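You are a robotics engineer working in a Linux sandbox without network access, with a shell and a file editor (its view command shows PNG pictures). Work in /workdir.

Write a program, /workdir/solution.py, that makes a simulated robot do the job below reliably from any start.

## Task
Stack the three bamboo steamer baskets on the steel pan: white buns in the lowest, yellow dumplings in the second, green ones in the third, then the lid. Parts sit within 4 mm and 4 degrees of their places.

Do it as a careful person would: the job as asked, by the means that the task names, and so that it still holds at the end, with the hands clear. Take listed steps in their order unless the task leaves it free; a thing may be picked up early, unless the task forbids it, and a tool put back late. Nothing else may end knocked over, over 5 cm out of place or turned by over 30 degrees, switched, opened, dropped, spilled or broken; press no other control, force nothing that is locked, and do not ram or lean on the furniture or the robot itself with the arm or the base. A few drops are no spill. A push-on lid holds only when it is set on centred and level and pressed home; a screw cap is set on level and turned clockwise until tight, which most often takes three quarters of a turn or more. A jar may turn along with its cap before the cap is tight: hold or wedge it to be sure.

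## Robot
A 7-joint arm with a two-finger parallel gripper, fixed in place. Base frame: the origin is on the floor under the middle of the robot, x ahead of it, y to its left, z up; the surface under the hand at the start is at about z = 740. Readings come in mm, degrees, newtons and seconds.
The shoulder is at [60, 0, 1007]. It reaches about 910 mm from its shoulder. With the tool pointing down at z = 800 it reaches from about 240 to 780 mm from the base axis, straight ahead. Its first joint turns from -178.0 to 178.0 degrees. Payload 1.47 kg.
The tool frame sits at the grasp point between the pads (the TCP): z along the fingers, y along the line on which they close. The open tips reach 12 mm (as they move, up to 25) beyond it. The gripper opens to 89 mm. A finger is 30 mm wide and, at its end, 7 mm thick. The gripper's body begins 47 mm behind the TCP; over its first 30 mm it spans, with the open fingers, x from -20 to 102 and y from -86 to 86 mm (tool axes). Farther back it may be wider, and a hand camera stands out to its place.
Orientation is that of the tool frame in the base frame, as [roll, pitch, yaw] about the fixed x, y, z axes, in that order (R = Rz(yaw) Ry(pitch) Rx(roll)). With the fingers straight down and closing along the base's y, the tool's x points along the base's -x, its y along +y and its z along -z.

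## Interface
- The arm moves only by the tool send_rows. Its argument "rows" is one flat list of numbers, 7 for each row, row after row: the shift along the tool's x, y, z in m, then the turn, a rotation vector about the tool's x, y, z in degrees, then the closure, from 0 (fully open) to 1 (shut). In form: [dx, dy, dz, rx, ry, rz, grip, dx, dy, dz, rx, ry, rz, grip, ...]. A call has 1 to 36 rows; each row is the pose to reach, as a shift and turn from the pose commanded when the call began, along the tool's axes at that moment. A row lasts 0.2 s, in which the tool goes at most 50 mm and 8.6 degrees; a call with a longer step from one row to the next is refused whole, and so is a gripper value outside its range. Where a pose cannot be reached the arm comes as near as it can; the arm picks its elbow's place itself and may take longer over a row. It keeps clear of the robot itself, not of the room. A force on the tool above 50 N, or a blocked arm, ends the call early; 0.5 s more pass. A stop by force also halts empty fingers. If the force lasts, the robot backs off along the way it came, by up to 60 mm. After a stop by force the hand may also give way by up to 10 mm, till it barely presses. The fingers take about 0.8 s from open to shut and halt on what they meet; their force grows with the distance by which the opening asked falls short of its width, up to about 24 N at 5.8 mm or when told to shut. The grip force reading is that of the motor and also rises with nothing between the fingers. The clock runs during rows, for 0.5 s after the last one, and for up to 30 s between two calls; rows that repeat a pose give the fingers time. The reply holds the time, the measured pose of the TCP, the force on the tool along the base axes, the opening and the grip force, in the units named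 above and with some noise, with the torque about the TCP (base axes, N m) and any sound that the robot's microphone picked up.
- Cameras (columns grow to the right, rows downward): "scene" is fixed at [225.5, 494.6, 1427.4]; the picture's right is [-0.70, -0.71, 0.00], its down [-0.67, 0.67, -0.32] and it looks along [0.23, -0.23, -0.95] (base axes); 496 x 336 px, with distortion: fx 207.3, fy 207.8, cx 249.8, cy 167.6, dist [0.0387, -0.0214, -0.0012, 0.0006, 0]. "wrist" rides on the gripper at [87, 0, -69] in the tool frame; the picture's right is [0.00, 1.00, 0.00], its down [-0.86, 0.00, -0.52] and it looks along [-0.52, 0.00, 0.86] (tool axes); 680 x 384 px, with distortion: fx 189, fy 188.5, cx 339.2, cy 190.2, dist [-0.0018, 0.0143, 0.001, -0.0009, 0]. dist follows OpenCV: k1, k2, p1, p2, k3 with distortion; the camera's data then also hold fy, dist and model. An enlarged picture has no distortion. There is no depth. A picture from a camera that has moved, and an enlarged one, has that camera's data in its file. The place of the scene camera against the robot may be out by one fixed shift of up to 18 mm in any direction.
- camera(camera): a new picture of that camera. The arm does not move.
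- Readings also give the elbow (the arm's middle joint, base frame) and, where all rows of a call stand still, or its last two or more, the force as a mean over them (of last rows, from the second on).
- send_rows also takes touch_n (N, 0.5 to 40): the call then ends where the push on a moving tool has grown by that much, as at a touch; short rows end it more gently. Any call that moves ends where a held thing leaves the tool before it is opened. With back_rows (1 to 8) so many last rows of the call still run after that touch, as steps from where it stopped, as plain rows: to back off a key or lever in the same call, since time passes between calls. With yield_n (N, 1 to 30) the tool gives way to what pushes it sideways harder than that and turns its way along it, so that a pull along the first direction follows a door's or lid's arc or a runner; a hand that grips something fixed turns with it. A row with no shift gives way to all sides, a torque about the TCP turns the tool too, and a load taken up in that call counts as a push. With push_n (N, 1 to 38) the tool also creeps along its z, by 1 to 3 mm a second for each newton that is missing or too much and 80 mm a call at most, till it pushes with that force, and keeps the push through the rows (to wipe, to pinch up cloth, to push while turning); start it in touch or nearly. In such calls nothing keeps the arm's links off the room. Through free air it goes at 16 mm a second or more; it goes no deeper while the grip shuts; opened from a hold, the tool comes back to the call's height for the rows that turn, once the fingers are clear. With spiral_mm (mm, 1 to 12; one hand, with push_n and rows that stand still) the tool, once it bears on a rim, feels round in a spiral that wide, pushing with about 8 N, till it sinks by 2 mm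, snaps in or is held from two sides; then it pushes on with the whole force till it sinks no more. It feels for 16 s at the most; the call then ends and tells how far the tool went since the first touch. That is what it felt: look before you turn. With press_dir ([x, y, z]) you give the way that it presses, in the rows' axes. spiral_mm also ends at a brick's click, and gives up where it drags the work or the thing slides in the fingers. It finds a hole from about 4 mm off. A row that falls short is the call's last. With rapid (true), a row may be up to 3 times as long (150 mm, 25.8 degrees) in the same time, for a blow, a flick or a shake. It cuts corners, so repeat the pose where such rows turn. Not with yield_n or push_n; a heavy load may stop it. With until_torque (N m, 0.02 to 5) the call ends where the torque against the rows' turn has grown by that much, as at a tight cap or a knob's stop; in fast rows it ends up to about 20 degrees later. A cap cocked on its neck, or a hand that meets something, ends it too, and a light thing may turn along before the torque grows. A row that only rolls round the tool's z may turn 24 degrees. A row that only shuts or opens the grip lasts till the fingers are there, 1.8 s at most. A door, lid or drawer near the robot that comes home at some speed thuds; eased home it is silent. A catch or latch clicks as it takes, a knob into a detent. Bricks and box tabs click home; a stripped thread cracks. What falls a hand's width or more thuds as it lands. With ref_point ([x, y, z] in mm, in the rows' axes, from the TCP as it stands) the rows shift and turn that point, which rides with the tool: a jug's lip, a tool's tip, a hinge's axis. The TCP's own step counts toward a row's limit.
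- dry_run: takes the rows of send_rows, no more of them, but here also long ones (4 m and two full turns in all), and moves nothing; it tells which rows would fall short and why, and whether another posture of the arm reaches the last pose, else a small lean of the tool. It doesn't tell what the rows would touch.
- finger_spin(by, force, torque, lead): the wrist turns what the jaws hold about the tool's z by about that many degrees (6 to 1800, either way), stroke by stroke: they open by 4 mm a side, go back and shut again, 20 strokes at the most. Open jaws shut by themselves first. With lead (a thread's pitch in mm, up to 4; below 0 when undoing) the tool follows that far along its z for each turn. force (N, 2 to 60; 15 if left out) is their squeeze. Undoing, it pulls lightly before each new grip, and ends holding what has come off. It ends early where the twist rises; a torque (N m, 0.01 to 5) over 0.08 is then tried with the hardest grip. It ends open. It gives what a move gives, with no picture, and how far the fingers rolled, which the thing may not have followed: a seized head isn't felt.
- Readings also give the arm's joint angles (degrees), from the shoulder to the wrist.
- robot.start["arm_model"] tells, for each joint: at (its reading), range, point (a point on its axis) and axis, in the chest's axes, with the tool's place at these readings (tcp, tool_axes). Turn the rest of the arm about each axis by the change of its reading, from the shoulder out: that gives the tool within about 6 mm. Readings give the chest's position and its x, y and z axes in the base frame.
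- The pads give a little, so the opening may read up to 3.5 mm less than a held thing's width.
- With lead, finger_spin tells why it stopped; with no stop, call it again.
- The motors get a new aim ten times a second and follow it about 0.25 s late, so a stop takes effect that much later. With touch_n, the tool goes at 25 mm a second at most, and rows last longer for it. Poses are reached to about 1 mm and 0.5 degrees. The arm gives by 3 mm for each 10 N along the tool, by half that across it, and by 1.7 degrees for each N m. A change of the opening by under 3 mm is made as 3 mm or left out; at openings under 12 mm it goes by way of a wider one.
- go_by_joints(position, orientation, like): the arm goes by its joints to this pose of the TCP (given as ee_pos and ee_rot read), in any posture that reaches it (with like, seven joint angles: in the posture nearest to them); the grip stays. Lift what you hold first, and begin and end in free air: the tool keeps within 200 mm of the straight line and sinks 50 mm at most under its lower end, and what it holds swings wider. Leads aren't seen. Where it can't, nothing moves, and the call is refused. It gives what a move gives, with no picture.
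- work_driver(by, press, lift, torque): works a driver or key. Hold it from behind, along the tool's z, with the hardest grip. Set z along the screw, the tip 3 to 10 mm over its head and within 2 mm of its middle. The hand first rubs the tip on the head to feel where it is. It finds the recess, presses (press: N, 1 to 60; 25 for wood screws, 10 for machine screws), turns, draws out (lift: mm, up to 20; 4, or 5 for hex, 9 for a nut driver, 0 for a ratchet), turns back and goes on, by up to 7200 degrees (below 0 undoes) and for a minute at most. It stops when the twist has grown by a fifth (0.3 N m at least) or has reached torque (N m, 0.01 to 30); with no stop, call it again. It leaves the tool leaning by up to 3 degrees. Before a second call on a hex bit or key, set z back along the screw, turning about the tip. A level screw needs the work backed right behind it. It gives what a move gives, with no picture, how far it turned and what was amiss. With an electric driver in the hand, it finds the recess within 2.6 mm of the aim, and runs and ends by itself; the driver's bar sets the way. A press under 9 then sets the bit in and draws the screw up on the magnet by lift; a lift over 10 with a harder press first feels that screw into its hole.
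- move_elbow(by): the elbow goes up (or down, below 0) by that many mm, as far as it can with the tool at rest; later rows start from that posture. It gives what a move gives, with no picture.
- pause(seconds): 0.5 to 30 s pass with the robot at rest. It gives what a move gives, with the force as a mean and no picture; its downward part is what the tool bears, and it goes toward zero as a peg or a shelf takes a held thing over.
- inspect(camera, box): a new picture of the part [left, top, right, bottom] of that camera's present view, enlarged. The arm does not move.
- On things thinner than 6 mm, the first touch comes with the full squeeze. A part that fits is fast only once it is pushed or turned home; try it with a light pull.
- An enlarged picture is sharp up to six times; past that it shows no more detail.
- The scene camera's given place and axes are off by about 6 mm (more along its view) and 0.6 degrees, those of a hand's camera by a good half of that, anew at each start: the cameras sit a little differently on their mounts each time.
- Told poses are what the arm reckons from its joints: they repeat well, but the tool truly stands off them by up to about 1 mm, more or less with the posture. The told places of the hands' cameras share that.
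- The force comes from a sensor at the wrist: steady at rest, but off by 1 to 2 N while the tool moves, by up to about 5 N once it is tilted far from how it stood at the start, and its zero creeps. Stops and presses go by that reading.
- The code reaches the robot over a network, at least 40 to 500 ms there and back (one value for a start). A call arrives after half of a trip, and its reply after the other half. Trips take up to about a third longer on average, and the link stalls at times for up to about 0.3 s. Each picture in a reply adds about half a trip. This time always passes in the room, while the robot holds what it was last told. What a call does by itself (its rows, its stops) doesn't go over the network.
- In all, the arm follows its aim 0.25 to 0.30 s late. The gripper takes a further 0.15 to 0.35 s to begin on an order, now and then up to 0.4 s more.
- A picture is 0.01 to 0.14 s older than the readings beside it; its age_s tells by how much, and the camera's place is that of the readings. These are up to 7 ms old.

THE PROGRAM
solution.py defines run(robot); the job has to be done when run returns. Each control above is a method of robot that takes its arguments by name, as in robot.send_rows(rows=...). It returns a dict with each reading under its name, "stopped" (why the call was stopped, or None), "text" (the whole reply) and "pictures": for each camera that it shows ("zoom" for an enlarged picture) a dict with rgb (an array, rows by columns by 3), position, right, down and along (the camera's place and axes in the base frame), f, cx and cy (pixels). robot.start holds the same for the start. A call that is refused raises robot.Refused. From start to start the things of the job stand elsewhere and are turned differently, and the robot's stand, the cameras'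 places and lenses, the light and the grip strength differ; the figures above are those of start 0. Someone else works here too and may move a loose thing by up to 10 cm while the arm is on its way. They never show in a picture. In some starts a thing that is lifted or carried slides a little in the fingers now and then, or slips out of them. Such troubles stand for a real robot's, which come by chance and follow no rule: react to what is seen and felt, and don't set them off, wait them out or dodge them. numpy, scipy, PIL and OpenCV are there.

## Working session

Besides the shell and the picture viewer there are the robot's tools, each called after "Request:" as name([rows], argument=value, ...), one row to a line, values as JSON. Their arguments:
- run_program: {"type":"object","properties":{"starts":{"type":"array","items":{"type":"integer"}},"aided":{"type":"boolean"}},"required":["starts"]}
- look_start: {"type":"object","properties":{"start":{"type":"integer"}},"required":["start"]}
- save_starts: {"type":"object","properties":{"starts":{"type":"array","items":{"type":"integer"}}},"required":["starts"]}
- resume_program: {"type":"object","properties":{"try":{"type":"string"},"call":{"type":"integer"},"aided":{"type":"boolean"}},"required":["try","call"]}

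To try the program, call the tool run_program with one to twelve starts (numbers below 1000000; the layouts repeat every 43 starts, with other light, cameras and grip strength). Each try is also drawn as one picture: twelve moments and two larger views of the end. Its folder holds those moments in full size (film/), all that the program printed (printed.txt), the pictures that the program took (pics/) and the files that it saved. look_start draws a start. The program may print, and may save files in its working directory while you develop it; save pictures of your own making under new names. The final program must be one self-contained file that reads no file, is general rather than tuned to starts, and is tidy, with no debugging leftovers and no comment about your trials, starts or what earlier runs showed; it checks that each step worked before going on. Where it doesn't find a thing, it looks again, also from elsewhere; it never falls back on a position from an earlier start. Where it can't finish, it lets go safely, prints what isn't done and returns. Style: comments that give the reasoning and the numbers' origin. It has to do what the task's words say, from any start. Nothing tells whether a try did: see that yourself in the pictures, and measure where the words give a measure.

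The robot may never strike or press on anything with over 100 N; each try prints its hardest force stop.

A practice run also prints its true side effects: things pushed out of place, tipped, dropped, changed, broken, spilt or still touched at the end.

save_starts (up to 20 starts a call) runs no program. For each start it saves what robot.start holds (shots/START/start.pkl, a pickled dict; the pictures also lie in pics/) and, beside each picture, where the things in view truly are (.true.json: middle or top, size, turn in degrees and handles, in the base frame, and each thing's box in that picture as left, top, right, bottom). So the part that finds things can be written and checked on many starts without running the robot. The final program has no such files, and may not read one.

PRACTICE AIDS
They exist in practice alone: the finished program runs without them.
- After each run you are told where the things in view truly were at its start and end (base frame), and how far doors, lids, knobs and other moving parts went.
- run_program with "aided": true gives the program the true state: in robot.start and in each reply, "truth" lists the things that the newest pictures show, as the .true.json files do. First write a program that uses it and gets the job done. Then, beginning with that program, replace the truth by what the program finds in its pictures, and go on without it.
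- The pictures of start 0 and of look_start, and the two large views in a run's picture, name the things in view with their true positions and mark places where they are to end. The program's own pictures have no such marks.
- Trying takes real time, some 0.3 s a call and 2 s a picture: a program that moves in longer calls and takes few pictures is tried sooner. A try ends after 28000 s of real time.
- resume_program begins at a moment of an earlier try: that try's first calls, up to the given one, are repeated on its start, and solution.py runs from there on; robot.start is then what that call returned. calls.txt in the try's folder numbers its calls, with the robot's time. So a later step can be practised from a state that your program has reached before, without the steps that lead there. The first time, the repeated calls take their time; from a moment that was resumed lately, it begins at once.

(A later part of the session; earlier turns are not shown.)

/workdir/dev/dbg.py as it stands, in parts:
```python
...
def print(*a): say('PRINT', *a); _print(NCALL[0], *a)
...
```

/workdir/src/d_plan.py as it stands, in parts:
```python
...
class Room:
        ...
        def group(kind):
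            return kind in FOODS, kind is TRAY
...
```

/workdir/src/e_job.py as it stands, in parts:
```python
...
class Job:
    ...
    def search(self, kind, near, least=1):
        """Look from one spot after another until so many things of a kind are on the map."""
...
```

```bash
cd /workdir && cat dev/dbg.py; cat dev/env.py; cat dev/show.py; cat dev/sub.py; cat dev/t10.py; ls runs | tail -30; ls dev
```

```text
# ---- development only
import pickle, time, traceback
np.set_printoptions(precision=1, suppress=True, linewidth=200)
NAMES = {PAN: 'pan', BASKET: 'basket', LID: 'lid', BUN: 'bun', YELLOW: 'open', GREEN: 'cres', TRAY: 'tray'}
LOG = []; TRUTH = [None]; NCALL = [0]; TRACE = []
class Proxy:
    def __init__(s, r): s._r = r; s.start = r.start; s.Refused = r.Refused; TRUTH[0] = r.start.get('truth')
    def __getattr__(s, n):
        f = getattr(s._r, n)
        def g(**k):
            r = f(**k); NCALL[0] += 1
            if r.get('truth') is not None: TRUTH[0] = r['truth']; watch(r['truth'])
            if r.get('stopped') and 'as much as' not in r['stopped']: say('STOP', r['stopped'], r.get('force'), r.get('finger_gap'))
            if n == 'send_rows' and any(w in r['text'] for w in ('short', 'sound', 'heard', 'thud')): say('TEXT', r['text'].replace('\n', ' | ')[:600])
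            return r
        return g
SEEN = []
def watch(T):
    j = JOB[0]
    for t in T:
        if not any(n in t['name'] for n in NAMES.values()): continue
        c = np.array(t['centre'])
        if j and j.held and NAMES[j.held.kind] in t['name'] and np.linalg.norm(c - moved(j.arm.measured @ j.held.at, np.array([[0, 0, j.held.kind.height / 2]]))[0]) < 40: continue
        if j and j.held and NAMES[j.held.kind] in t['name'] and c[2] > 775 and np.linalg.norm(c[:2] - j.room.stack[0].at[:2, 3]) > 200: continue
        if any(u['name'] == t['name'] and np.linalg.norm(c - u['centre']) < 4 and abs(u['tilt'] - t['tilt']) < 5 for u in SEEN): continue
        SEEN.append(t)
        if NCALL[0] > 3 and not (j.held and NAMES[j.held.kind] in t['name']) and (not j.room.stack or t['tilt'] > 2 or np.linalg.norm(c[:2] - j.room.stack[0].at[:2, 3]) > 45 or 'pan' in t['name']): say('NEW', t['name'], t['centre'], 'yaw', t['yaw'], 'tilt', t['tilt'])
def say(*a): TRACE.append(' '.join(str(x) for x in (NCALL[0],) + a))
def err(kind, at):
    T = [t for t in TRUTH[0] or [] if NAMES[kind] in t['name']]
    if not T: return ''
    c = moved(at, np.array([[0, 0, kind.height / 2]]))[0]
    t = min(T, key=lambda t: np.linalg.norm(c - t['centre']))
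    return 'err %s yaw %.1f tilt %.1f/%s' % (c - t['centre'], wrap(yaw_of(at) - t['yaw'], kind.period) if kind.period else 0, tilt_of(at), t['tilt'])
def hook(cls, name, before=None, after=None):
    f = getattr(cls, name)
    def g(s, *a, **k):
        if before: before(s, *a, **k)
        r = f(s, *a, **k)
        if after: after(s, r, *a, **k)
        return r
    setattr(cls, name, g)
def rel(s, t):
    k = t.kind; p = min(k.places, key=lambda p: s.miss(t, p)); q = numbers(np.linalg.inv(s.seat(k) @ pose(*k.spread * unit(p), p)) @ t.at)
    return 'rad %.1f tan %.1f dz %.1f turn %.1f pan %.1f' % (*q[:3], wrap(q[3] - 90 * (k is GREEN), k.period) if k.period else 0, apart(s.seat(k), s.room.stack[0].at))
hook(Job, 'stack_offset', after=lambda s, r, v: say('  offset', r, 'raised', (fit(v, s.room.stack[-1].kind, s.room.stack[-1].at, RAISED) - s.room.stack[-1].at)[:3, 3]) if s.held else None)
def hn(arm): q = numbers(arm.measured); return '%s tw %.0f st %.0f' % (q, arm.twist(arm.measured), arm.stretch(arm.measured))
hook(Eyes, 'view', after=lambda s, v, *a, **k: LOG.append(dict(call=NCALL[0], pic=v.picture, hand=s.arm.measured, gap=s.arm.gap, cast=s.cast, mount=s.mount, truth=TRUTH[0], args=a, held=JOB[0].held and (NAMES[JOB[0].held.kind], JOB[0].held.at), who=[f.name for f in traceback.extract_stack()[-6:-2]])))
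hook(Eyes, 'calibrate', after=lambda s, r, si, d: say('cal', [len(x[1]) for x in si], 'miss %.2f' % r, numbers(s.mount).round(2).tolist(), 'cast', (s.cast * 100)))
hook(Job, 'scan', after=lambda s, r, p, f: say('scan', p, [(NAMES[t.kind], *t.at[:2, 3].round().astype(int).tolist()) for t in s.room.loose]))
hook(Job, 'fetch', after=lambda s, t, k: say('fetch', NAMES[k], numbers(t.at)[:4], err(k, t.at)))
hook(Job, 'review', after=lambda s, r, k: say('review', NAMES[k], 'top', err(s.room.stack[-1].kind, s.room.stack[-1].at), *['\n     miss %s %.1f %s %s' % (NAMES[k], 4 * min(s.miss(t, p) for p in k.places), rel(s, t), err(k, t.at)) for t in s.room.on_top]))
hook(Job, 'take', after=lambda s, r, t, p: say('took', NAMES[t.kind], hn(s.arm), 'gap', s.arm.gap, 'F', s.arm.reply['grasp_force']))
hook(Job, 'check_hold', after=lambda s, r: say('hold', s.arm.gap, s.arm.reply['grasp_force'], err(s.held.kind, s.arm.measured @ s.held.at)))
hook(Arm, 'feel_down', after=lambda s, r, g, f=0: say('  down short %.1f' % r, 'touch' if s.reply['stopped'] else '', s.reply['force'], hn(s), 'xy %.1f' % apart(s.measured, g)))
JOB = [None]
hook(Job, 'build', before=lambda s: JOB.__setitem__(0, s))
_run = run; _print = print
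def print(*a): say('PRINT', *a); _print(NCALL[0], *a)
def run(robot):
    t0 = time.time(); c0 = time.process_time()
    try: _run(Proxy(robot))
    except Exception: print(traceback.format_exc())
    finally:
        _print('calls', NCALL[0], 'pics', len(LOG), 'real %.0f cpu %.0f' % (time.time() - t0, time.process_time() - c0))
        open('trace.txt', 'w').write('\n'.join(TRACE) + '\n'); pickle.dump(LOG, open('log.pkl', 'wb'))
import sys,time,pickle,glob
exec(''.join(open(f'/workdir/src/{n}.py').read() for n in ('a_base','b_vision','c_arm','d_plan','e_job')))
np.set_printoptions(precision=1,suppress=True,linewidth=200)
NAMES = {PAN: 'pan', BASKET: 'basket', LID: 'lid', BUN: 'bun', YELLOW: 'open', GREEN: 'cres', TRAY: 'tray'}
KINDS={v:k for k,v in NAMES.items()}
def load(run): return pickle.load(open(glob.glob(f'/workdir/runs/{run}*')[0]+'/log.pkl','rb'))
def mkview(e,held=False):
    v=View(e['pic'],e['cast'],e['mount'])
    for low, high in finger_boxes(e['gap']) + BODY_BOXES[:1]: v.hide(moved(e['hand'], np.column_stack(every(*zip(low, high)))))
    if held and e['held']: v.hide(moved(e['hand']@e['held'][1],envelope(KINDS[e['held'][0]])))
    return v
def montage(ims,cols,name='/workdir/dev/z.png',w=680,h=385):
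    ims=[cv2.resize(im,(w,h),interpolation=cv2.INTER_AREA) for im in ims]
    while len(ims)%cols: ims.append(0*ims[0])
    cv2.imwrite(name,np.vstack([np.hstack(ims[i:i+cols]) for i in range(0,len(ims),cols)])[...,::-1])
# usage: show.py RUN COLS call...
exec(open('/workdir/dev/env.py').read())
L=load(sys.argv[1]); want=[int(a) for a in sys.argv[3:]]; ims=[]
for e in L:
    if e['call'] in want:
        im=e['pic']['rgb'].copy(); v=mkview(e,True)
        c,_=cv2.findContours((v.clear<.5).astype(np.uint8),cv2.RETR_LIST,cv2.CHAIN_APPROX_SIMPLE); cv2.drawContours(im,c,-1,(0,255,255),1)
        cv2.putText(im,f"{e['call']} {e['who'][-2:]}",(5,20),0,.6,(255,0,0),2); ims.append(im)
cols=int(sys.argv[2]); montage(ims,cols,w=min(680,1400//cols),h=min(680,1400//cols)*385//680)
def sub(path,*pairs):
    s=open(path).read()
    for a,b in pairs:
        assert s.count(a)==1,(path,a,s.count(a))
        s=s.replace(a,b)
    open(path,'w').write(s)
exec(open('dev/env.py').read())
# reviews of greens: what find does with each true one
ims=[]
for run in sys.argv[1:]:
    L=load(run)
    for e in L:
        if e['who'][-2]!='review' or not e['truth']: continue
        T=[t for t in e['truth'] if 'cres' in t['name'] and t['centre'][2]>890 and t['tilt']<5]
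        if not T or any('lid' in t['name'] and t['centre'][2]>900 for t in e['truth']): continue
        v=mkview(e); c0=np.mean([t['centre'] for t in e['truth'] if 'basket' in t['name']],0)
        found=find(v,GREEN,np.r_[c0[:2],895],45); plan=Plan(v,np.r_[c0[:2],903],71,1.0); areas=[len(b) for b in plan.blobs(is_green(plan.colours),50,9000)]
        bad=False
        for t in T:
            at=fit(v,GREEN,pose(*t['centre'][:2],895,t['yaw']),TURNED)
            ok=any(apart(at,f)<5 for f in found)
            if not ok: print(run,e['call'],'MISSED agree %.2f'%agreement(v,GREEN,at),'green %.2f'%share_of(v,is_green,at,(3,7),14),areas); bad=True
        if bad and len(ims)<4:
            im=e['pic']['rgb'].copy(); ims+= [im, np.dstack([is_green(v.colours)*255]*3).astype(np.uint8)]
montage(ims,2)
012_start3
012_start7
012_start9
013_start17
014_start0
015_start0
016_start0
017_start0
017_start36
017_start42
017_start9
018_start0
019_start0
020_start0
021_start15
021_start18
021_start21
021_start33
021_start6
021_start9
022_start1
022_start10
022_start2
022_start4
022_start5
022_start6
022_start8
022_start9
023_start5
023_start8
M.pkl
common.py
dbg.py
e1.py
e2.py
e3.py
e4.py
e5.py
e6.py
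e7.py
e8.py
e9.py
env.py
lay.py
lay2.py
leaf.png
lib0.py
lib1.py
m0.png
m1.png
m2.png
m3.png
mk.sh
mont.py
mz.py
p1.py
p2.py
rect.py
rect2.py
show.py
src_v21
sub.py
surv.py
t1.py
t10.py
t11.py
t2.py
t3.py
t4.py
t5.py
t6.py
t7.py
t8.py
t9.py
v1.py
v2.py
v3.py
v4.py
v5.py
z.png
z2.png
```

```bash
cd /workdir && cat runs/022_start1/trace.txt | head -150; ls runs/022_start1
```

```text
7 scan [251.5 604.4 740. ] [('pan', 491, 526), ('basket', 662, 218), ('basket', 618, 393), ('basket', 469, 274), ('tray', 247, 616), ('bun', 293, 659), ('bun', 368, 642), ('bun', 282, 735), ('open', 307, 587), ('open', 238, 608), ('open', 173, 636), ('open', 223, 679), ('cres', 190, 509), ('cres', 246, 541), ('cres', 134, 575)]
17 cal [4, 4, 4, 4, 4] miss 0.15 [-0.13, -1.05, 1.2, -0.07, -0.13, -0.09] cast [0.  5.6 6.9]
20 scan [559.8 350.1 740. ] [('bun', 293, 659), ('bun', 368, 642), ('bun', 282, 735), ('open', 307, 587), ('open', 238, 608), ('open', 173, 636), ('open', 223, 679), ('cres', 190, 509), ('cres', 246, 541), ('cres', 134, 575), ('tray', 248, 617), ('pan', 488, 529), ('lid', 354, 398), ('basket', 466, 279), ('basket', 615, 398), ('basket', 659, 223)]
22 fetch pan [487.8 527.4 740.  173. ] err [-1.2  2.4  0. ] yaw 0.0 tilt 0.0/0
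24 review basket top err [-0.8  2.2  0. ] yaw -0.0 tilt 0.0/0
26 fetch basket [613.7 396.8 740.  -41.1] err [-1.3  2.8  0.5] yaw -0.1 tilt 0.0/0
30   down short -0.2  [-0.1, -0.3, -0.1] [589.1 336.  793.3 -21.3  -0.1  -0.1] tw -54 st 553 xy 0.9
31 took basket [589.2 336.  793.5 -20.8  -0.1  -0. ] tw -53 st 552 gap 7.5 F 28.3
33 hold 7.5 27.8 err [0.1 0.6 2.9] yaw -2.0 tilt 0.2/0
34   offset [ 0.1 -0.6  0. ] raised [ 0.7 -1.6  2.2]
36   down short 2.6 touch [0.5, 0.0, 0.1] [502.5 462.9 839.6  12.9   0.1   0.3] tw -33 st 569 xy 0.2
40 review basket top err [-0.8  2.2  0. ] yaw -0.0 tilt 0.0/0 
     miss basket 2.9 rad -1.1 tan 0.9 dz 2.9 turn 1.7 pan 0.0 err [-1.8  2.2  3.4] yaw -0.3 tilt 0.0/0
42   down short -0.2  [-0.3, -0.2, -0.1] [422.4 533.9 842.2  84.7   0.1  -0. ] tw 29 st 575 xy 0.3
43 took basket [422.7 533.7 842.5  84.6   0.1   0. ] tw 29 st 575 gap 7.5 F 27.8
45 hold 7.5 28.2 err [-1.3  1.2  0.7] yaw -0.8 tilt 0.3/0
46   offset [ 0.1 -0.3  0. ] raised [-0.8  0.1  1.9]
48   down short 0.8 touch [0.2, -0.3, 0.3] [423.8 534.8 842.4  83.2   0.1   0.2] tw 27 st 577 xy 0.9
52 review basket top err [-0.8  2.2  0. ] yaw -0.0 tilt 0.0/0 
     miss basket 2.9 rad -0.5 tan 1.2 dz 2.9 turn 1.1 pan 0.0 err [-1.1  2.4  3.4] yaw 0.1 tilt 0.0/0
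54   down short -0.5  [0.0, -0.3, 0.2] [503.8 465.2 841.9  14.2  -0.    0.1] tw -32 st 573 xy 0.1
55 took basket [503.9 464.9 842.   13.7  -0.   -0. ] tw -33 st 573 gap 7.5 F 27.4
57 hold 7.5 28.1 err [-0.1  1.   3.1] yaw -0.8 tilt 0.1/0
58   offset [-0.5  1.2  0. ] raised [ 0.4 -0.7  2.7]
60   down short 2.9 touch [0.0, -0.1, 0.6] [502.4 464.6 842.1  12.8  -0.   -0. ] tw -34 st 572 xy 0.4
64 review basket top err [-0.8  2.2  0. ] yaw -0.0 tilt 0.0/0 
     miss basket 2.9 rad -1.5 tan 2.4 dz 2.9 turn 0.4 pan 0.0 err [-1.   2.8  3.4] yaw 0.4 tilt 0.0/0
66   down short -0.1  [-0.1, -0.4, 0.1] [491.  464.6 842.3   3.2  -0.   -0.2] tw -44 st 564 xy 0.1
67 took basket [491.2 464.3 842.5   3.1   0.1  -0.2] tw -44 st 564 gap 6.9 F 28.1
69 hold 6.9 28.2 err [-0.8  1.6  2.3] yaw 0.2 tilt 0.2/0
70   offset [-0.5  1.6  0. ] raised [ 0.1 -0.6  2.8]
72   down short 2.5 touch [-0.5, -0.1, 0.5] [490.7 463.4 842.3   3.2   0.2   0.2] tw -44 st 562 xy 0.2
76 review basket top err [-0.8  1.2  0. ] yaw -0.0 tilt 0.0/0 
     miss basket 3.5 rad -2.5 tan 2.5 dz 3.0 turn 0.1 pan 0.0 err [-2.   2.9  3.5] yaw 0.1 tilt 0.0/0
78   down short -0.1  [-0.2, -0.4, 0.2] [421.3 526.9 842.4  92.8  -0.1  -0. ] tw 37 st 569 xy 0.7
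79 took basket [422.  525.7 842.6  92.9  -0.3  -0. ] tw 37 st 569 gap 7.2 F 27.7
81 hold 6.9 27.9 err [-1.   2.4  1.2] yaw -1.7 tilt 0.2/0
82   offset [-0.5  1.4  0. ] raised [-1.5  1.7  1.9]
84   down short 0.9 touch [0.3, 0.1, 0.5] [422.4 523.6 842.2  92.8  -0.   -0.1] tw 38 st 567 xy 0.2
88 review basket top err [-0.8  1.2  0. ] yaw -0.0 tilt 0.0/0 
     miss basket 3.0 rad -1.9 tan 1.2 dz 3.0 turn 1.7 pan 0.0 err [-1.5  2.6  3.5] yaw -0.3 tilt 0.0/0
90 review bun top err [-1.5  2.7  0.5] yaw -0.3 tilt 0.0/0
92 fetch bun [282.1 733.8 744.    0. ] err [-1.9  2.8  0.5] yaw 0.0 tilt 0.0/0
96   down short 0.0  [0.0, -0.1, -0.2] [281.7 721.  775.   90.2  20.3   0.2] tw 17 st 602 xy 0.5
97 STOP stopped in row 2: the held thing left the tool; the commanded pose is now the measured one [-0.1, 0.1, -0.3] 39.9
98 took bun [281.6 720.9 775.   90.3  20.1  -0.1] tw 17 st 602 gap 39.9 F 0.4
100 hold 39.9 1.1 err [-1.1  1.2  0.4] yaw 0.0 tilt 0.3/0
101   offset [ 0.2 -1.4  0. ] raised [-0.8 -0.5  2.5]
103   down short -0.1  [-0.1, 0.0, -0.4] [468.4 537.4 828.7 128.1  20.1  -0.2] tw 75 st 584 xy 0.2
107 review bun top err [-1.3  2.7  0.5] yaw -0.3 tilt 0.0/0 
     miss bun 2.0 rad 0.7 tan -0.0 dz 0.0 turn 0.0 pan 1.2 err [-1.7  2.8  0.5] yaw 0.0 tilt 0.0/0
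109 fetch bun [367.4 642.3 744.    0. ] err [-0.6  2.3  0.5] yaw 0.0 tilt 0.0/0
113   down short 0.2  [-0.4, -0.3, 0.1] [356.1 641.1 774.7  -0.2  14.9   0.1] tw -65 st 606 xy 0.2
114 STOP stopped in row 2: the held thing left the tool; the commanded pose is now the measured one [-0.3, 0.0, 0.0] 40.5
116 took bun [355.9 641.3 774.7   0.3  15.   -0. ] tw -65 st 606 gap 39.9 F 0.4
118 hold 39.9 1.0 err [-0.8  2.2  0.3] yaw 0.0 tilt 4.9/5
119   offset [-0.4  0.3  0. ] raised [-0.6 -1.3  2.5]
121   down short -0.4  [0.1, -0.3, -0.2] [483.7 502.8 830.1 -97.   10.1  -0.1] tw -147 st 624 xy 0.4
126 review bun top err [-1.5  2.7  0.5] yaw -0.3 tilt 0.0/0 
     miss bun 2.3 rad 0.7 tan -1.2 dz 0.0 turn 0.0 pan 1.2 err [-1.9  1.8  0.5] yaw 0.0 tilt 0.0/0 
     miss bun 1.9 rad 0.7 tan -0.0 dz 0.0 turn 0.0 pan 1.2 err [-1.8  2.7  0.5] yaw 0.0 tilt 0.0/0
128 fetch bun [293.  658.3 744.    0. ] err [-1.   2.3  0.5] yaw 0.0 tilt 0.0/0
132   down short -0.2  [-0.5, 0.0, 0.3] [ 291.7  656.7  772.6 -165.2   -5.2   -0.3] tw 124 st 607 xy 0.2
133 took bun [ 291.9  657.4  773.4 -165.1   -4.9    0.3] tw 124 st 611 gap 39.3 F 2.1
135 hold 39.3 1.9 err [-0.2  0.5  0.4] yaw 0.0 tilt 5.0/5
136   offset [-0. -1.  0.] raised [-0.9 -1.4  2.2]
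138   down short 0.3  [-0.5, 0.1, -0.2] [ 513.2  537.9  828.6 -157.   -10.     0.1] tw 153 st 593 xy 0.5
143 review bun top err [-1.6  2.5  0.5] yaw -0.3 tilt 0.0/0 
     miss bun 2.2 rad 0.7 tan -1.2 dz 0.0 turn 0.0 pan 1.2 err [-2.   1.5  0.5] yaw 0.0 tilt 0.0/0 
     miss bun 2.8 rad -0.7 tan 1.4 dz 0.0 turn 0.0 pan 1.2 err [-1.6  2.3  0.5] yaw 0.0 tilt 0.0/0 
     miss bun 1.9 rad 0.7 tan -0.0 dz 0.0 turn 0.0 pan 1.2 err [-1.9  2.5  0.5] yaw 0.0 tilt 0.0/0
145 review basket top err [-1.5  2.5  0.5] yaw -0.3 tilt 0.0/0
147 fetch basket [658.2 223.3 740.    5.3] err [-0.8  2.3  0.5] yaw 0.3 tilt 0.0/0
151   down short -0.1  [-0.1, 0.1, -0.3] [593.8 216.2 793.4  95.1  -0.    0.3] tw 73 st 502 xy 0.1
152 took basket [593.8 216.2 793.5  95.1  -0.    0.2] tw 73 st 502 gap 7.5 F 27.9
154 hold 7.5 28.2 err [-1.3  1.5  0.7] yaw -0.7 tilt 0.2/0
155   offset [ 0.6 -0.4  0. ] raised [-0.6  0.1  2.5]
157   down short 1.0 touch [-0.1, -0.1, 0.7] [422.5 534.4 888.7  82.8   0.1   0.1] tw 27 st 584 xy 0.4
161 review basket top err [-1.5  2.5  0.5] yaw -0.3 tilt 0.0/0 
     miss basket 2.8 rad -0.8 tan -0.1 dz 2.8 turn -0.0 pan 1.2 err [-1.5  1.9  3.3] yaw -0.0 tilt 0.0/0
163   down short -0.2  [-0.2, 0.0, 0.1] [421.8 536.1 891.1  82.9  -0.1  -0.3] tw 27 st 585 xy 0.2
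164 took basket [422.2 535.6 891.4  82.9   0.1  -0.1] tw 27 st 585 gap 7.5 F 28.0
166 hold 7.5 28.1 err [-1.2  1.1  0.9] yaw -1.1 tilt 0.1/0
167   offset [ 0.5 -0.3  0. ] raised [-0.7  0.1  2.5]
169   down short 0.5 touch [0.1, 0.4, 0.2] [422.8 535.5 891.1  82.9   0.1  -0. ] tw 27 st 585 xy 0.7
173 review basket top err [-1.5  2.5  0.5] yaw -0.3 tilt 0.0/0 
     miss basket 2.9 rad -0.1 tan 1.2 dz 2.9 turn 0.7 pan 1.2 err [-1.7  2.1  3.4] yaw -0.3 tilt 0.0/0
175   down short 0.1  [-0.4, 0.0, 0.2] [502.6 466.1 891.5  14.    0.1  -0.2] tw -32 st 582 xy 0.4
176 took basket [502.5 466.  891.4  13.9  -0.   -0.1] tw -33 st 582 gap 7.5 F 27.4
178 hold 7.5 28.1 err [-0.1  1.3  2.5] yaw -1.1 tilt 0.1/0
179   offset [-0.  1.  0.] raised [0.4 0.  2.1]
182   down short 3.1 touch [-0.2, -0.3, 0.6] [501.3 465.4 891.4  12.9  -0.    0. ] tw -34 st 581 xy 0.3
186 review basket top err [-1.5  1.5  0.5] yaw -0.3 tilt 0.0/0 
     miss basket 4.4 rad -2.1 tan 2.4 dz 2.7 turn 0.6 pan 1.2 err [-1.5  2.6  3.2] yaw -0.4 tilt 0.0/0
188   down short -0.3  [-0.6, 0.0, 0.2] [420.6 525.7 890.9  93.5  -0.   -0.1] tw 38 st 576 xy 0.9
189 took basket [420.5 525.6 890.9  93.5  -0.    0. ] tw 38 st 576 gap 6.9 F 27.8
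191 hold 6.9 27.4 err [-1.1  1.8  0.6] yaw -0.9 tilt 0.1/0
192   offset [-0.4  1.2  0. ] raised [-1.7  1.2  2.4]
194   down short 0.7 touch [-0.1, 0.5, 0.6] [421.5 525.  890.9  93.1  -0.    0.1] tw 38 st 577 xy 0.7
198 review basket top err [-0.5  1.5  0.5] yaw -0.3 tilt 0.0/0 
     miss basket 4.4 rad -2.1 tan 2.4 dz 2.7 turn 1.1 pan 1.2 err [-1.5  2.5  3.2] yaw 0.1 tilt 0.0/0
200   down short -0.0  [-0.4, 0.1, 0.0] [490.1 465.4 891.2   4.1  -0.   -0.2] tw -43 st 574 xy 0.1
201 took basket [490.2 465.3 891.4   4.1  -0.   -0.2] tw -43 st 574 gap 6.9 F 27.6
203 hold 6.9 27.6 err [-0.7  1.1  2.6] yaw -1.0 tilt 0.2/0
204   offset [-0.8  1.6  0. ] raised [-0.5  0.6  2.1]
206   down short 2.9 touch [-0.3, 0.1, 0.1] [489.1 464.3 891.6   3.    0.2   0.2] tw -44 st 570 xy 0.1
210 review basket top err [-0.5  1.5  0.5] yaw -0.3 tilt 0.0/0 
     miss basket 4.9 rad -2.6 tan 2.7 dz 2.7 turn 0.8 pan 1.2 err [-2.   2.9  3.2] yaw -0.2 tilt 0.0/0
212   down short 0.2  [-0.3, -0.3, -0.1] [421.6 515.6 891.4 104.    0.1   0.1] tw 49 st 569 xy 0.3
213 took basket [422.2 515.4 891.7 103.7  -0.    0. ] tw 49 st 569 gap 7.5 F 27.7
215 hold 7.2 27.6 err [-2.1  6.4  6.6] yaw -5.0 tilt 0.2/0
216   offset [-0.3  1.5  0. ] raised [-1.6  1.5  2.6]
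218   down short 6.9 touch [-0.5, 0.0, 0.3] [424.2 509.9 894.9 102.9  -0.1   0.1] tw 48 st 568 xy 0.2
222 review basket top err [-1.5  3.5  0.5] yaw -1.3 tilt 0.0/0 
     miss basket 5.3 rad 0.4 tan -2.8 dz 2.7 turn 5.3 pan 1.2 err [-1.7  2.1  3.2] yaw 0.3 tilt 0.0/0
224   down short -0.2  [-0.2, 0.1, 0.0] [430.  494.4 891.  118.2   0.1  -0.1] tw 65 st 557 xy 0.3
225 took basket [430.1 494.5 891.1 118.1   0.1  -0.1] tw 65 st 557 gap 7.2 F 27.6
227 hold 7.2 27.7 err [-0.6  2.3  1.2] yaw -2.6 tilt 0.1/0
228   offset [ 0.5 -1.5  0. ] raised [-0.9 -1.7  2.6]
230   down short 0.7 touch [-0.1, 0.6, 0.1] [428.8 498.9 891.  112.9   0.1  -0.3] tw 59 st 559 xy 0.5
234 review basket top err [-1.5  3.5  0.5] yaw -1.3 tilt 0.0/0 
     miss basket 2.8 rad 0.6 tan -1.2 dz 2.8 turn 1.8 pan 1.2 err [-1.3  2.6  3.3] yaw -0.2 tilt 0.0/0
236 review open top err [-1.3  2.5  0.5] yaw -0.2 tilt 0.0/0
238 fetch open [222.8 678.9 744.    0. ] err [-2.2  2.9  0. ] yaw 0.0 tilt 0.0/0
242   down short 0.4  [-0.2, 0.1, 0.0] [221.3 675.4 781.2  59.9   5.   -0.2] tw -17 st 598 xy 0.2
243 took open [221.3 675.4 781.6  59.9   5.   -0.2] tw -17 st 598 gap 30.0 F 2.3
245 hold 30.0 1.8 err [-0.4 -0.2  0.8] yaw 0.0 tilt 0.3/0
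246   offset [-0.2 -0.4  0. ] raised [ 0.3 -0.2  2.1]
248   down short -0.1  [-0.7, 0.0, 0.2] [455.5 517.5 884.3  15.6   5.1   0.2] tw -37 st 570 xy 0.3
252 review open top err [-1.3  2.5  0.5] yaw -0.2 tilt 0.0/0 
     miss open 1.9 rad 0.1 tan -1.5 dz 0.0 turn 0.0 pan 0.0 err [-2.1  1.9  0. ] yaw 0.0 tilt 0.0/0
254 fetch open [173.8 635.9 744.    0. ] err [-2.2  1.9  0. ] yaw 0.0 tilt 0.0/0
258   down short -0.3  [-0.5, 0.1, 0.1] [176.5 631.9 780.5 -44.9  -5.    0.2] tw -124 st 554 xy 0.3
259 took open [176.5 632.  780.9 -44.9  -5.    0.2] tw -124 st 554 gap 30.3 F 1.4
262 hold 30.3 0.7 err [ 0.5 -1.8 -0.1] yaw 0.0 tilt 0.2/0
263   offset [-0.1 -0.5  0. ] raised [-0.6  0.1  1.9]
265   down short -0.2  [-0.2, -0.1, -0.1] [494.1 499.8 883.5 120.8  -5.4  -0. ] tw 72 st 607 xy 0.3
269 review open top err [-1.2  2.8  0.5] yaw -0.2 tilt 0.0/0 
     miss open 3.8 rad -3.4 tan -1.1 dz 0.0 turn 0.0 pan 0.0 err [-1.1  2.5  0. ] yaw 0.0 tilt 0.0/0 
     miss open 1.9 rad 0.1 tan -1.5 dz 0.0 turn 0.0 pan 0.0 err [-2.1  2.2  0. ] yaw 0.0 tilt 0.0/0
271   down short -0.0  [-0.4, -0.2, 0.2] [494.1 501.4 882.8 119.8  -4.8   0.1] tw 71 st 608 xy 0.3
272 took open [494.  501.6 883.3 119.8  -4.9  -0.1] tw 71 st 607 gap 30.0 F 1.5
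274 hold 30.0 1.4 err [-1.5  1.2  0. ] yaw 0.0 tilt 0.1/0
275   offset [-0.4 -1.   0. ] raised [-0.9 -0.3  2.1]
277   down short -0.2  [-0.5, -0.4, 0.0] [494.7 497.3 883.9 120.5  -5.1  -0.1] tw 72 st 605 xy 0.6
281 review open top err [-1.3  2.5  0.5] yaw -0.2 tilt 0.0/0 
     miss open 0.6 rad -0.0 tan -0.6 dz 0.0 turn 0.0 pan 0.0 err [-1.9  2.   0. ] yaw 0.0 tilt 0.0/0 
     miss open 1.9 rad 0.1 tan -1.5 dz 0.0 turn 0.0 pan 0.0 err [-2.1  1.8  0. ] yaw 0.0 tilt 0.0/0
283 fetch open [307.6 587.5 744.    0. ] err [-1.4  2.5  0. ] yaw 0.0 tilt 0.0/0
287   down short -0.2  [-0.6, -0.1, 0.4] [307.6 588.  780.6  74.9  -4.9  -0.1] tw 8 st 584 xy 0.3
calls.txt
film
film.png
log.pkl
pics
printed.txt
solution.py
trace.txt
```

```bash
cd /workdir && cat dev/e9.py; grep -h -E "took cres|took bun|STOP" runs/022_*/trace.txt | sed -E 's/\[[^]]*\]//' | cut -c1-150 | head -120
```

```text
def run(robot):
    arm=Arm(robot); rng=np.random.default_rng(int(abs(robot.start['ee_pos'][0]*10)))
    def go(at): arm.follow([arm.line(at)],35)
    go(pose(250,450,1000,65,20)); T=robot.camera(camera='wrist')['truth']; out=[]
    def rows(gs): return [float(x) for g in gs for x in (0,0,0,0,0,0,1-g/OPEN)]
    for t in sorted([t for t in T if 'open' in t['name']],key=lambda t:np.hypot(t['centre'][0]-60,t['centre'][1]))[:2]:
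        P=np.array(t['centre'],float); h=arm.heading(pose(*P))
        hand=pose(P[0],P[1],744+8,h)@pose(z=tip_length(30)); arm.asked_gap=43
        arm.follow([arm.line(raised(arm.at,40))],30); arm.follow([arm.line(raised(hand,40))],35); arm.follow([arm.line(hand)],10)
        for k in range(36):
            how=('direct','two','ramp')[k%3]; hold=round(rng.uniform(29.2,31.2),1); after=('pause','rows')[(k//3)%2]
            r=robot.send_rows(rows=rows([43]*2))
            if how=='two': r=robot.send_rows(rows=rows([hold+4.5]*2))
            t0=r['time_s']; line=[how,after,hold,'from %.1f:'%r['finger_gap']]
            def note(r): line.append('%.1fs %s%.1f/%.1f'%(r['time_s']-t0,'!'*bool(r['stopped']),r['finger_gap'],r['grasp_force']))
            note(robot.send_rows(rows=rows(np.r_[np.linspace(41,hold,8)] if how=='ramp' else [hold])))
            for i in range(3): note(robot.pause(seconds=.5) if after=='pause' else robot.send_rows(rows=rows([hold])))
            out.append(' '.join(map(str,line)))
        robot.send_rows(rows=rows([43]*2)); arm.note(robot.pause(seconds=.5))
    arm.rise(80)
    open('trace.txt','w').write('\n'.join(out)+'\n')
97 STOP stopped in row 2: the held thing left the tool; the commanded pose is now the measured one  39.9
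98 took bun  tw 17 st 602 gap 39.9 F 0.4
114 STOP stopped in row 2: the held thing left the tool; the commanded pose is now the measured one  40.5
116 took bun  tw -65 st 606 gap 39.9 F 0.4
133 took bun  tw 124 st 611 gap 39.3 F 2.1
405 took cres  tw -128 st 504 gap 25.2 F 1.8
418 took cres  tw -116 st 622 gap 25.2 F 1.8
434 took cres  tw 51 st 494 gap 25.2 F 2.0
450 took cres  tw -108 st 450 gap 25.2 F 1.7
54 took bun  tw 29 st 599 gap 38.3 F 3.4
70 took bun  tw 54 st 601 gap 38.9 F 2.9
88 took bun  tw -117 st 611 gap 38.9 F 2.8
142 STOP stopped in row 2: the held thing left the tool; the commanded pose is now the measured one  39.2
159 STOP stopped in row 2: the held thing left the tool; the commanded pose is now the measured one  30.4
176 STOP stopped in row 2: the held thing left the tool; the commanded pose is now the measured one  39.6
215 STOP stopped in row 2: the held thing left the tool; the commanded pose is now the measured one  24.8
216 took cres  tw -111 st 499 gap 25.2 F 0.1
233 took cres  tw -110 st 472 gap 24.8 F 2.3
249 took cres  tw 90 st 443 gap 25.2 F 2.4
61 took bun  tw 31 st 553 gap 40.4 F 2.5
77 took bun  tw 55 st 557 gap 40.4 F 1.4
95 took bun  tw 19 st 510 gap 40.4 F 1.7
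164 STOP stopped in row 2: the held thing left the tool; the commanded pose is now the measured one  26.4
229 took cres  tw 70 st 452 gap 25.2 F 1.5
245 took cres  tw -110 st 425 gap 25.2 F 1.8
262 took cres  tw -88 st 394 gap 25.2 F 1.7
56 STOP stopped in row 2: the held thing left the tool; the commanded pose is now the measured one  42.5
57 took bun  tw 18 st 603 gap 40.3 F 2.1
73 STOP stopped in row 2: the held thing left the tool; the commanded pose is now the measured one  40.3
74 took bun  tw -80 st 614 gap 40.3 F 1.4
91 STOP stopped in row 2: the held thing left the tool; the commanded pose is now the measured one  38.9
92 took bun  tw -115 st 610 gap 39.2 F 2.4
131 STOP stopped in row 1: the held thing left the tool; the commanded pose is now the measured one  29.9
224 took cres  tw -134 st 517 gap 25.6 F 1.1
240 STOP stopped in row 2: the held thing left the tool; the commanded pose is now the measured one  29.9
241 took cres  tw 45 st 494 gap 25.2 F 1.1
258 took cres  tw 64 st 452 gap 25.2 F 1.8
271 STOP stopped in row 2: the held thing left the tool; the commanded pose is now the measured one  24.8
272 took cres  tw 65 st 568 gap 24.8 F 0.0
280 took cres  tw -113 st 569 gap 24.8 F 0.0
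52 took bun  tw -121 st 563 gap 40.3 F 1.8
68 took bun  tw -82 st 520 gap 40.9 F 1.6
84 took bun  tw 2 st 442 gap 40.0 F 1.1
172 STOP stopped in row 2: the held thing left the tool; the commanded pose is now the measured one  30.4
241 took cres  tw -127 st 389 gap 25.5 F 1.9
254 took cres  tw 68 st 471 gap 25.2 F 1.4
255 STOP stopped in row 6: the held thing left the tool; the commanded pose is now the measured one  20.3
266 STOP stopped in row 2: the held thing left the tool; the commanded pose is now the measured one  24.9
267 took cres  tw -110 st 470 gap 25.2 F 0.2
275 took cres  tw 73 st 467 gap 24.9 F 0.4
283 took cres  tw 75 st 464 gap 24.9 F 0.6
292 took cres  tw -102 st 500 gap 24.9 F 0.6
308 STOP stopped in row 2: the held thing left the tool; the commanded pose is now the measured one  24.9
309 took cres  tw 54 st 384 gap 24.9 F 0.6
325 took cres  tw -106 st 337 gap 25.5 F 1.4
58 took bun  tw 9 st 546 gap 39.9 F 0.9
74 took bun  tw -57 st 572 gap 39.9 F 1.1
90 took bun  tw -2 st 504 gap 40.5 F 1.6
176 STOP stopped in row 2: the held thing left the tool; the commanded pose is now the measured one  33.6
214 took cres  tw 58 st 464 gap 25.2 F 1.8
231 took cres  tw -122 st 462 gap 25.5 F 1.9
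247 took cres  tw 78 st 414 gap 25.2 F 1.5
49 STOP stopped in row 2: the held thing left the tool; the commanded pose is now the measured one  40.3
50 took bun  tw -119 st 530 gap 40.3 F 0.2
67 STOP stopped in row 1: the held thing left the tool; the commanded pose is now the measured one  41.2
68 took bun  tw -79 st 484 gap 40.3 F 1.2
84 STOP stopped in row 2: the held thing left the tool; the commanded pose is now the measured one  39.7
85 took bun  tw 4 st 407 gap 39.7 F 1.1
137 STOP stopped in row 2: the held thing left the tool; the commanded pose is now the measured one  30.4
174 STOP stopped in row 30: the held thing left the tool; the commanded pose is now the measured one  30.4
185 STOP stopped in row 2: the held thing left the tool; the commanded pose is now the measured one  36.5
186 STOP stopped in row 2: the held thing left the tool; the commanded pose is now the measured one  29.9
223 took cres  tw -127 st 355 gap 25.2 F 7.2
224 STOP stopped in row 2: the held thing left the tool; the commanded pose is now the measured one  24.4
235 took cres  tw 53 st 353 gap 24.4 F 0.1
252 took cres  tw 56 st 351 gap 25.2 F 1.3
258 STOP stopped in row 22: the held thing left the tool; the commanded pose is now the measured one  24.9
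278 STOP stopped in row 2: the held thing left the tool; the commanded pose is now the measured one  30.4
279 took cres  tw 74 st 302 gap 24.9 F 0.2
58 STOP stopped in row 2: the held thing left the tool; the commanded pose is now the measured one  40.0
59 took bun  tw -134 st 590 gap 40.0 F 1.2
75 STOP stopped in row 2: the held thing left the tool; the commanded pose is now the measured one  40.5
76 took bun  tw 2 st 559 gap 40.5 F 0.8
92 took bun  tw 54 st 544 gap 38.8 F 3.1
215 took cres  tw -148 st 464 gap 24.8 F 2.1
231 STOP stopped in row 2: the held thing left the tool; the commanded pose is now the measured one  24.0
232 took cres  tw 32 st 417 gap 24.0 F 0.6
249 took cres  tw 49 st 388 gap 25.2 F 1.8
```

```bash
cd /workdir && grep -n "" runs/022_start4/trace.txt | sed -n '/review cres/,$p' | cut -d: -f2- | cut -c1-190 | head -90
```

```text
217 review cres top err [ 0.9 -0.6  0.5] yaw 0.3 tilt 0.0/0
219 fetch cres [132.4 586.4 744.  -51.1] err [ 0.4 -0.6  0. ] yaw -0.1 tilt 0.0/0
223   down short -0.0  [0.3, -0.3, 0.4] [131.7 586.5 771.1 -51.   -0.   -0.4] tw -134 st 516 xy 0.9
224 took cres [131.7 586.6 771.4 -51.   -0.   -0.4] tw -134 st 517 gap 25.6 F 1.1
226 hold 25.6 1.4 err [-0.8 -0.2  0.3] yaw 0.0 tilt 10.1/9
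227   offset [-0.3  0.   0. ] raised [-0.2 -0.   0.1]
229   down short 0.5  [0.2, -0.4, 0.2] [450.5 461.1 925.7  -7.1  -0.2  -9.8] tw -57 st 591 xy 0.2
233 review cres top err [ 0.7 -0.4  0.5] yaw 0.3 tilt 0.0/0 
     miss cres 1.3 rad -0.1 tan 0.5 dz 0.0 turn 1.3 pan 0.3 err [0.7 0.3 0. ] yaw 0.3 tilt 0.0/0
235 fetch cres [238.6 541.4 744.  -62.5] err [0.6 0.4 0. ] yaw 0.5 tilt 0.0/0
239   down short 0.2  [0.2, -0.2, 0.3] [239.6 540.2 771.3 116.8   0.1   0. ] tw 45 st 493 xy 0.8
240 STOP stopped in row 2: the held thing left the tool; the commanded pose is now the measured one [0.2, -0.4, 0.1] 29.9
241 took cres [239.3 540.5 771.4 116.6  -0.2   0. ] tw 45 st 494 gap 25.2 F 1.1
244 hold 25.2 1.2 err [-0.3  1.3 -0.1] yaw -0.2 tilt 10.2/11
245   offset [ 0.3 -0.2  0. ] raised [ 0.2 -0.  -0.3]
247   down short 0.2  [0.4, -0.4, 0.0] [481.1 501.4 925.4 -66.7   0.1  10.1] tw -117 st 562 xy 0.6
251 review cres top err [ 0.5 -0.6  0.5] yaw 0.3 tilt 0.0/0 
     miss cres 1.4 rad -0.2 tan 0.5 dz 0.0 turn 1.4 pan 0.3 err [0.6 0.1 0. ] yaw 0.4 tilt 0.0/0 
     miss cres 3.1 rad 2.1 tan -1.9 dz 0.0 turn 1.9 pan 0.3 err [-0.4 -0.6  0. ] yaw -0.1 tilt 0.0/0
253 fetch cres [180.  515.9 744.  -39.2] err [ 0.  -0.1  0. ] yaw -0.2 tilt 0.0/0
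257   down short 0.4  [0.2, -0.5, 0.3] [182.8 514.2 771.5 140.7   0.1  -0.1] tw 64 st 452 xy 0.9
258 took cres [182.9 514.2 771.7 140.7   0.1  -0.1] tw 64 st 452 gap 25.2 F 1.8
260 hold 25.2 1.7 err [-1.  -0.9 -0.6] yaw 0.2 tilt 10.1/11
261   offset [ 0.5 -0.   0. ] raised [ 0.5 -0.  -0. ]
263   down short -0.1  [0.2, -0.4, 0.2] [430.8 504.1 925.4  52.7  -0.1  10.1] tw -1 st 574 xy 0.8
267 review cres top err [ 1.  -0.7  0.5] yaw 0.3 tilt 0.0/0 
     miss cres 1.3 rad -0.1 tan 0.5 dz 0.0 turn 1.3 pan 0.3 err [1. 0. 0.] yaw 0.3 tilt 0.0/0 
     miss cres 3.2 rad 2.2 tan -2.0 dz 0.0 turn 1.6 pan 0.3 err [ 0.2 -0.7  0. ] yaw -0.4 tilt 0.0/0 
     miss cres 2.5 rad -0.3 tan -2.0 dz 0.0 turn 0.9 pan 0.3 err [ 1.2 -0.2  0. ] yaw -0.1 tilt 0.0/0
270   down short -0.4  [0.1, -0.7, 0.2] [483.9 499.2 923.7 114.7   0.1  -8.3] tw 65 st 568 xy 0.2
271 STOP stopped in row 2: the held thing left the tool; the commanded pose is now the measured one [0.3, -0.5, 0.5] 24.8
272 took cres [484.1 499.2 924.4 114.7   0.2  -8.3] tw 65 st 568 gap 24.8 F 0.0
274 PRINT green dumpling: it is not in the fingers; trying again
277 review cres top err [0.8 0.2 0.5] yaw 0.3 tilt 0.0/0 
     miss cres 1.4 rad -0.1 tan 0.4 dz 0.0 turn 1.4 pan 0.3 err [ 0.6 -0.1  0. ] yaw 0.4 tilt 0.0/0 
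     miss cres 3.4 rad -0.4 tan -2.4 dz 0.0 turn 3.4 pan 0.3 err [ 0.7 -0.2  0. ] yaw 0.4 tilt 0.0/1 
     miss cres 2.4 rad -0.2 tan -1.8 dz 0.0 turn 0.9 pan 0.3 err [ 0.8 -0.4  0. ] yaw -0.1 tilt 0.0/0
279   down short 0.4  [0.2, -0.6, 0.4] [484.4 498.8 924.5 -63.7  -0.1   8. ] tw -113 st 569 xy 0.5
280 took cres [484.4 498.8 924.5 -63.7  -0.1   8. ] tw -113 st 569 gap 24.8 F 0.0
282 PRINT green dumpling: it is not in the fingers; trying again
285 review cres top err [0.5 0.3 0.5] yaw 0.3 tilt 0.0/0 
     miss cres 1.4 rad -0.1 tan 0.4 dz 0.0 turn 1.4 pan 0.3 err [ 0.4 -0.1  0. ] yaw 0.4 tilt 0.0/0 
     miss cres 3.1 rad -0.4 tan -2.1 dz 0.0 turn 3.1 pan 0.3 err [0.3 0.2 0. ] yaw 0.1 tilt 0.0/1 
     miss cres 2.3 rad -0.2 tan -1.7 dz 0.0 turn 1.2 pan 0.3 err [ 0.6 -0.4  0. ] yaw 0.2 tilt 0.0/0
287 review lid top err [0.5 0.2 0.5] yaw 0.3 tilt 0.0/0
289 fetch lid [310.7 367.  740.  -41. ] err [ 0.7 -0.   0.5] yaw 0.0 tilt 0.0/0
293   down short 0.2  [0.2, -0.5, 0.2] [310.6 366.9 797.7  64.   -0.    0.2] tw 8 st 371 xy 0.1
294 took lid [310.6 366.9 797.9  64.    0.1   0.2] tw 8 st 370 gap 25.6 F 27.8
296 hold 25.6 28.1 err [ 0.3 -0.2  0.1] yaw 0.0 tilt 0.4/1
297   offset [0.3 0.2 0. ] raised [0.3 0.2 0.3]
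299   down short -0.1 touch [0.5, -0.5, 0.2] [456.5 490.2 990.8  98.    0.2   0.1] tw 47 st 600 xy 0.2
303 review lid top err [0.5 0.2 0.5] yaw 0.3 tilt 0.0/0 
     miss lid 1.4 rad 1.2 tan -0.0 dz -0.9 turn -0.3 pan 0.3 err [ 0.3 -0.  -0.4] yaw -0.3 tilt 0.0/0
303 PRINT Done: the steamer is stacked and closed.
```

```bash
cd /workdir && python3 dev/show.py 022_start1/../022_start1 2 203 215 216 222 2>&1 | tail -3; cat dev/t3.py; grep -h " hold " runs/02[12]_*/trace.txt | awk '{print}' | python3 -c "
import sys,re
for l in sys.stdin:
    m=re.search(r'err \[(.*)\] yaw (\S+) tilt (\S+)/(\S+)',l)
    if not m: print('??',l.strip()); continue
    e=[float(x) for x in m.group(1).split()]
    if max(map(abs,e))>3.2 or abs(float(m.group(2)))>2.5 or abs(float(m.group(3))-float(m.group(4)))>3: print(l.strip())
"
```

```text
exec(open('dev/env.py').read())
ims=[]
for run in sys.argv[1:]:
    L=load(run)
    for e in L:
        if 'check_hold' not in e['who'] or e['held'][0] not in ('basket','lid'): continue
        kind=KINDS[e['held'][0]]; v=mkview(e); at=e['hand']@e['held'][1]
        slid=fit(v,kind,at,BETWEEN_PADS,frame=e['hand']); s2=fit(v,kind,at,(0,2),frame=e['hand'])
        own,normals=outline(v,kind,at); off,_,seen=edge_offsets(v,moved(at,own),normals@at[:3,:3].T,4)
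        T=[t for t in e['truth'] or [] if NAMES[kind] in t['name']]; c=lambda a:moved(a,np.array([[0,0,kind.height/2]]))[0]
        t=min(T,key=lambda t:np.linalg.norm(c(at)-t['centre'])) if T else dict(centre=np.nan,tilt=np.nan)
        print(run,e['call'],kind.name,'lean %.0f'%numbers(e['hand'])[4],'seen %.2f'%seen.mean(),'off %.1f/%.1f'%(np.median(off[seen]),np.percentile(np.abs(off[seen]),80)),'agree %.2f -> %.2f'%(agreement(v,kind,at),agreement(v,kind,slid)),'fit',numbers(np.linalg.inv(e['hand']@e['held'][1])@slid)[[0,1,2,4,5]],'xz only',(s2-at)[:3,3],'err',c(at)-t['centre'],t['tilt'])
        if kind is LID:
            im=e['pic']['rgb'].copy()
            for p in v.project(moved(at,own.reshape(-1,3))): cv2.circle(im,tuple(p.astype(int)),1,(255,0,0),-1)
            ims.append(im)
montage(ims[:4],2)
290 hold 26.1 27.5 err [0.4 0.7 0.9] yaw 0.5 tilt 4.8/0
337 hold 25.9 27.4 err [-0.5  0.7 -0.2] yaw -0.4 tilt 3.9/0
215 hold 7.2 27.6 err [-2.1  6.4  6.6] yaw -5.0 tilt 0.2/0
227 hold 7.2 27.7 err [-0.6  2.3  1.2] yaw -2.6 tilt 0.1/0
470 hold 25.5 27.8 err [-1.1  3.3 -2.3] yaw -0.4 tilt 0.1/1
256 hold 20.3 13.2 err [-1.9 -0.   2. ] yaw -3.1 tilt 0.1/5
```

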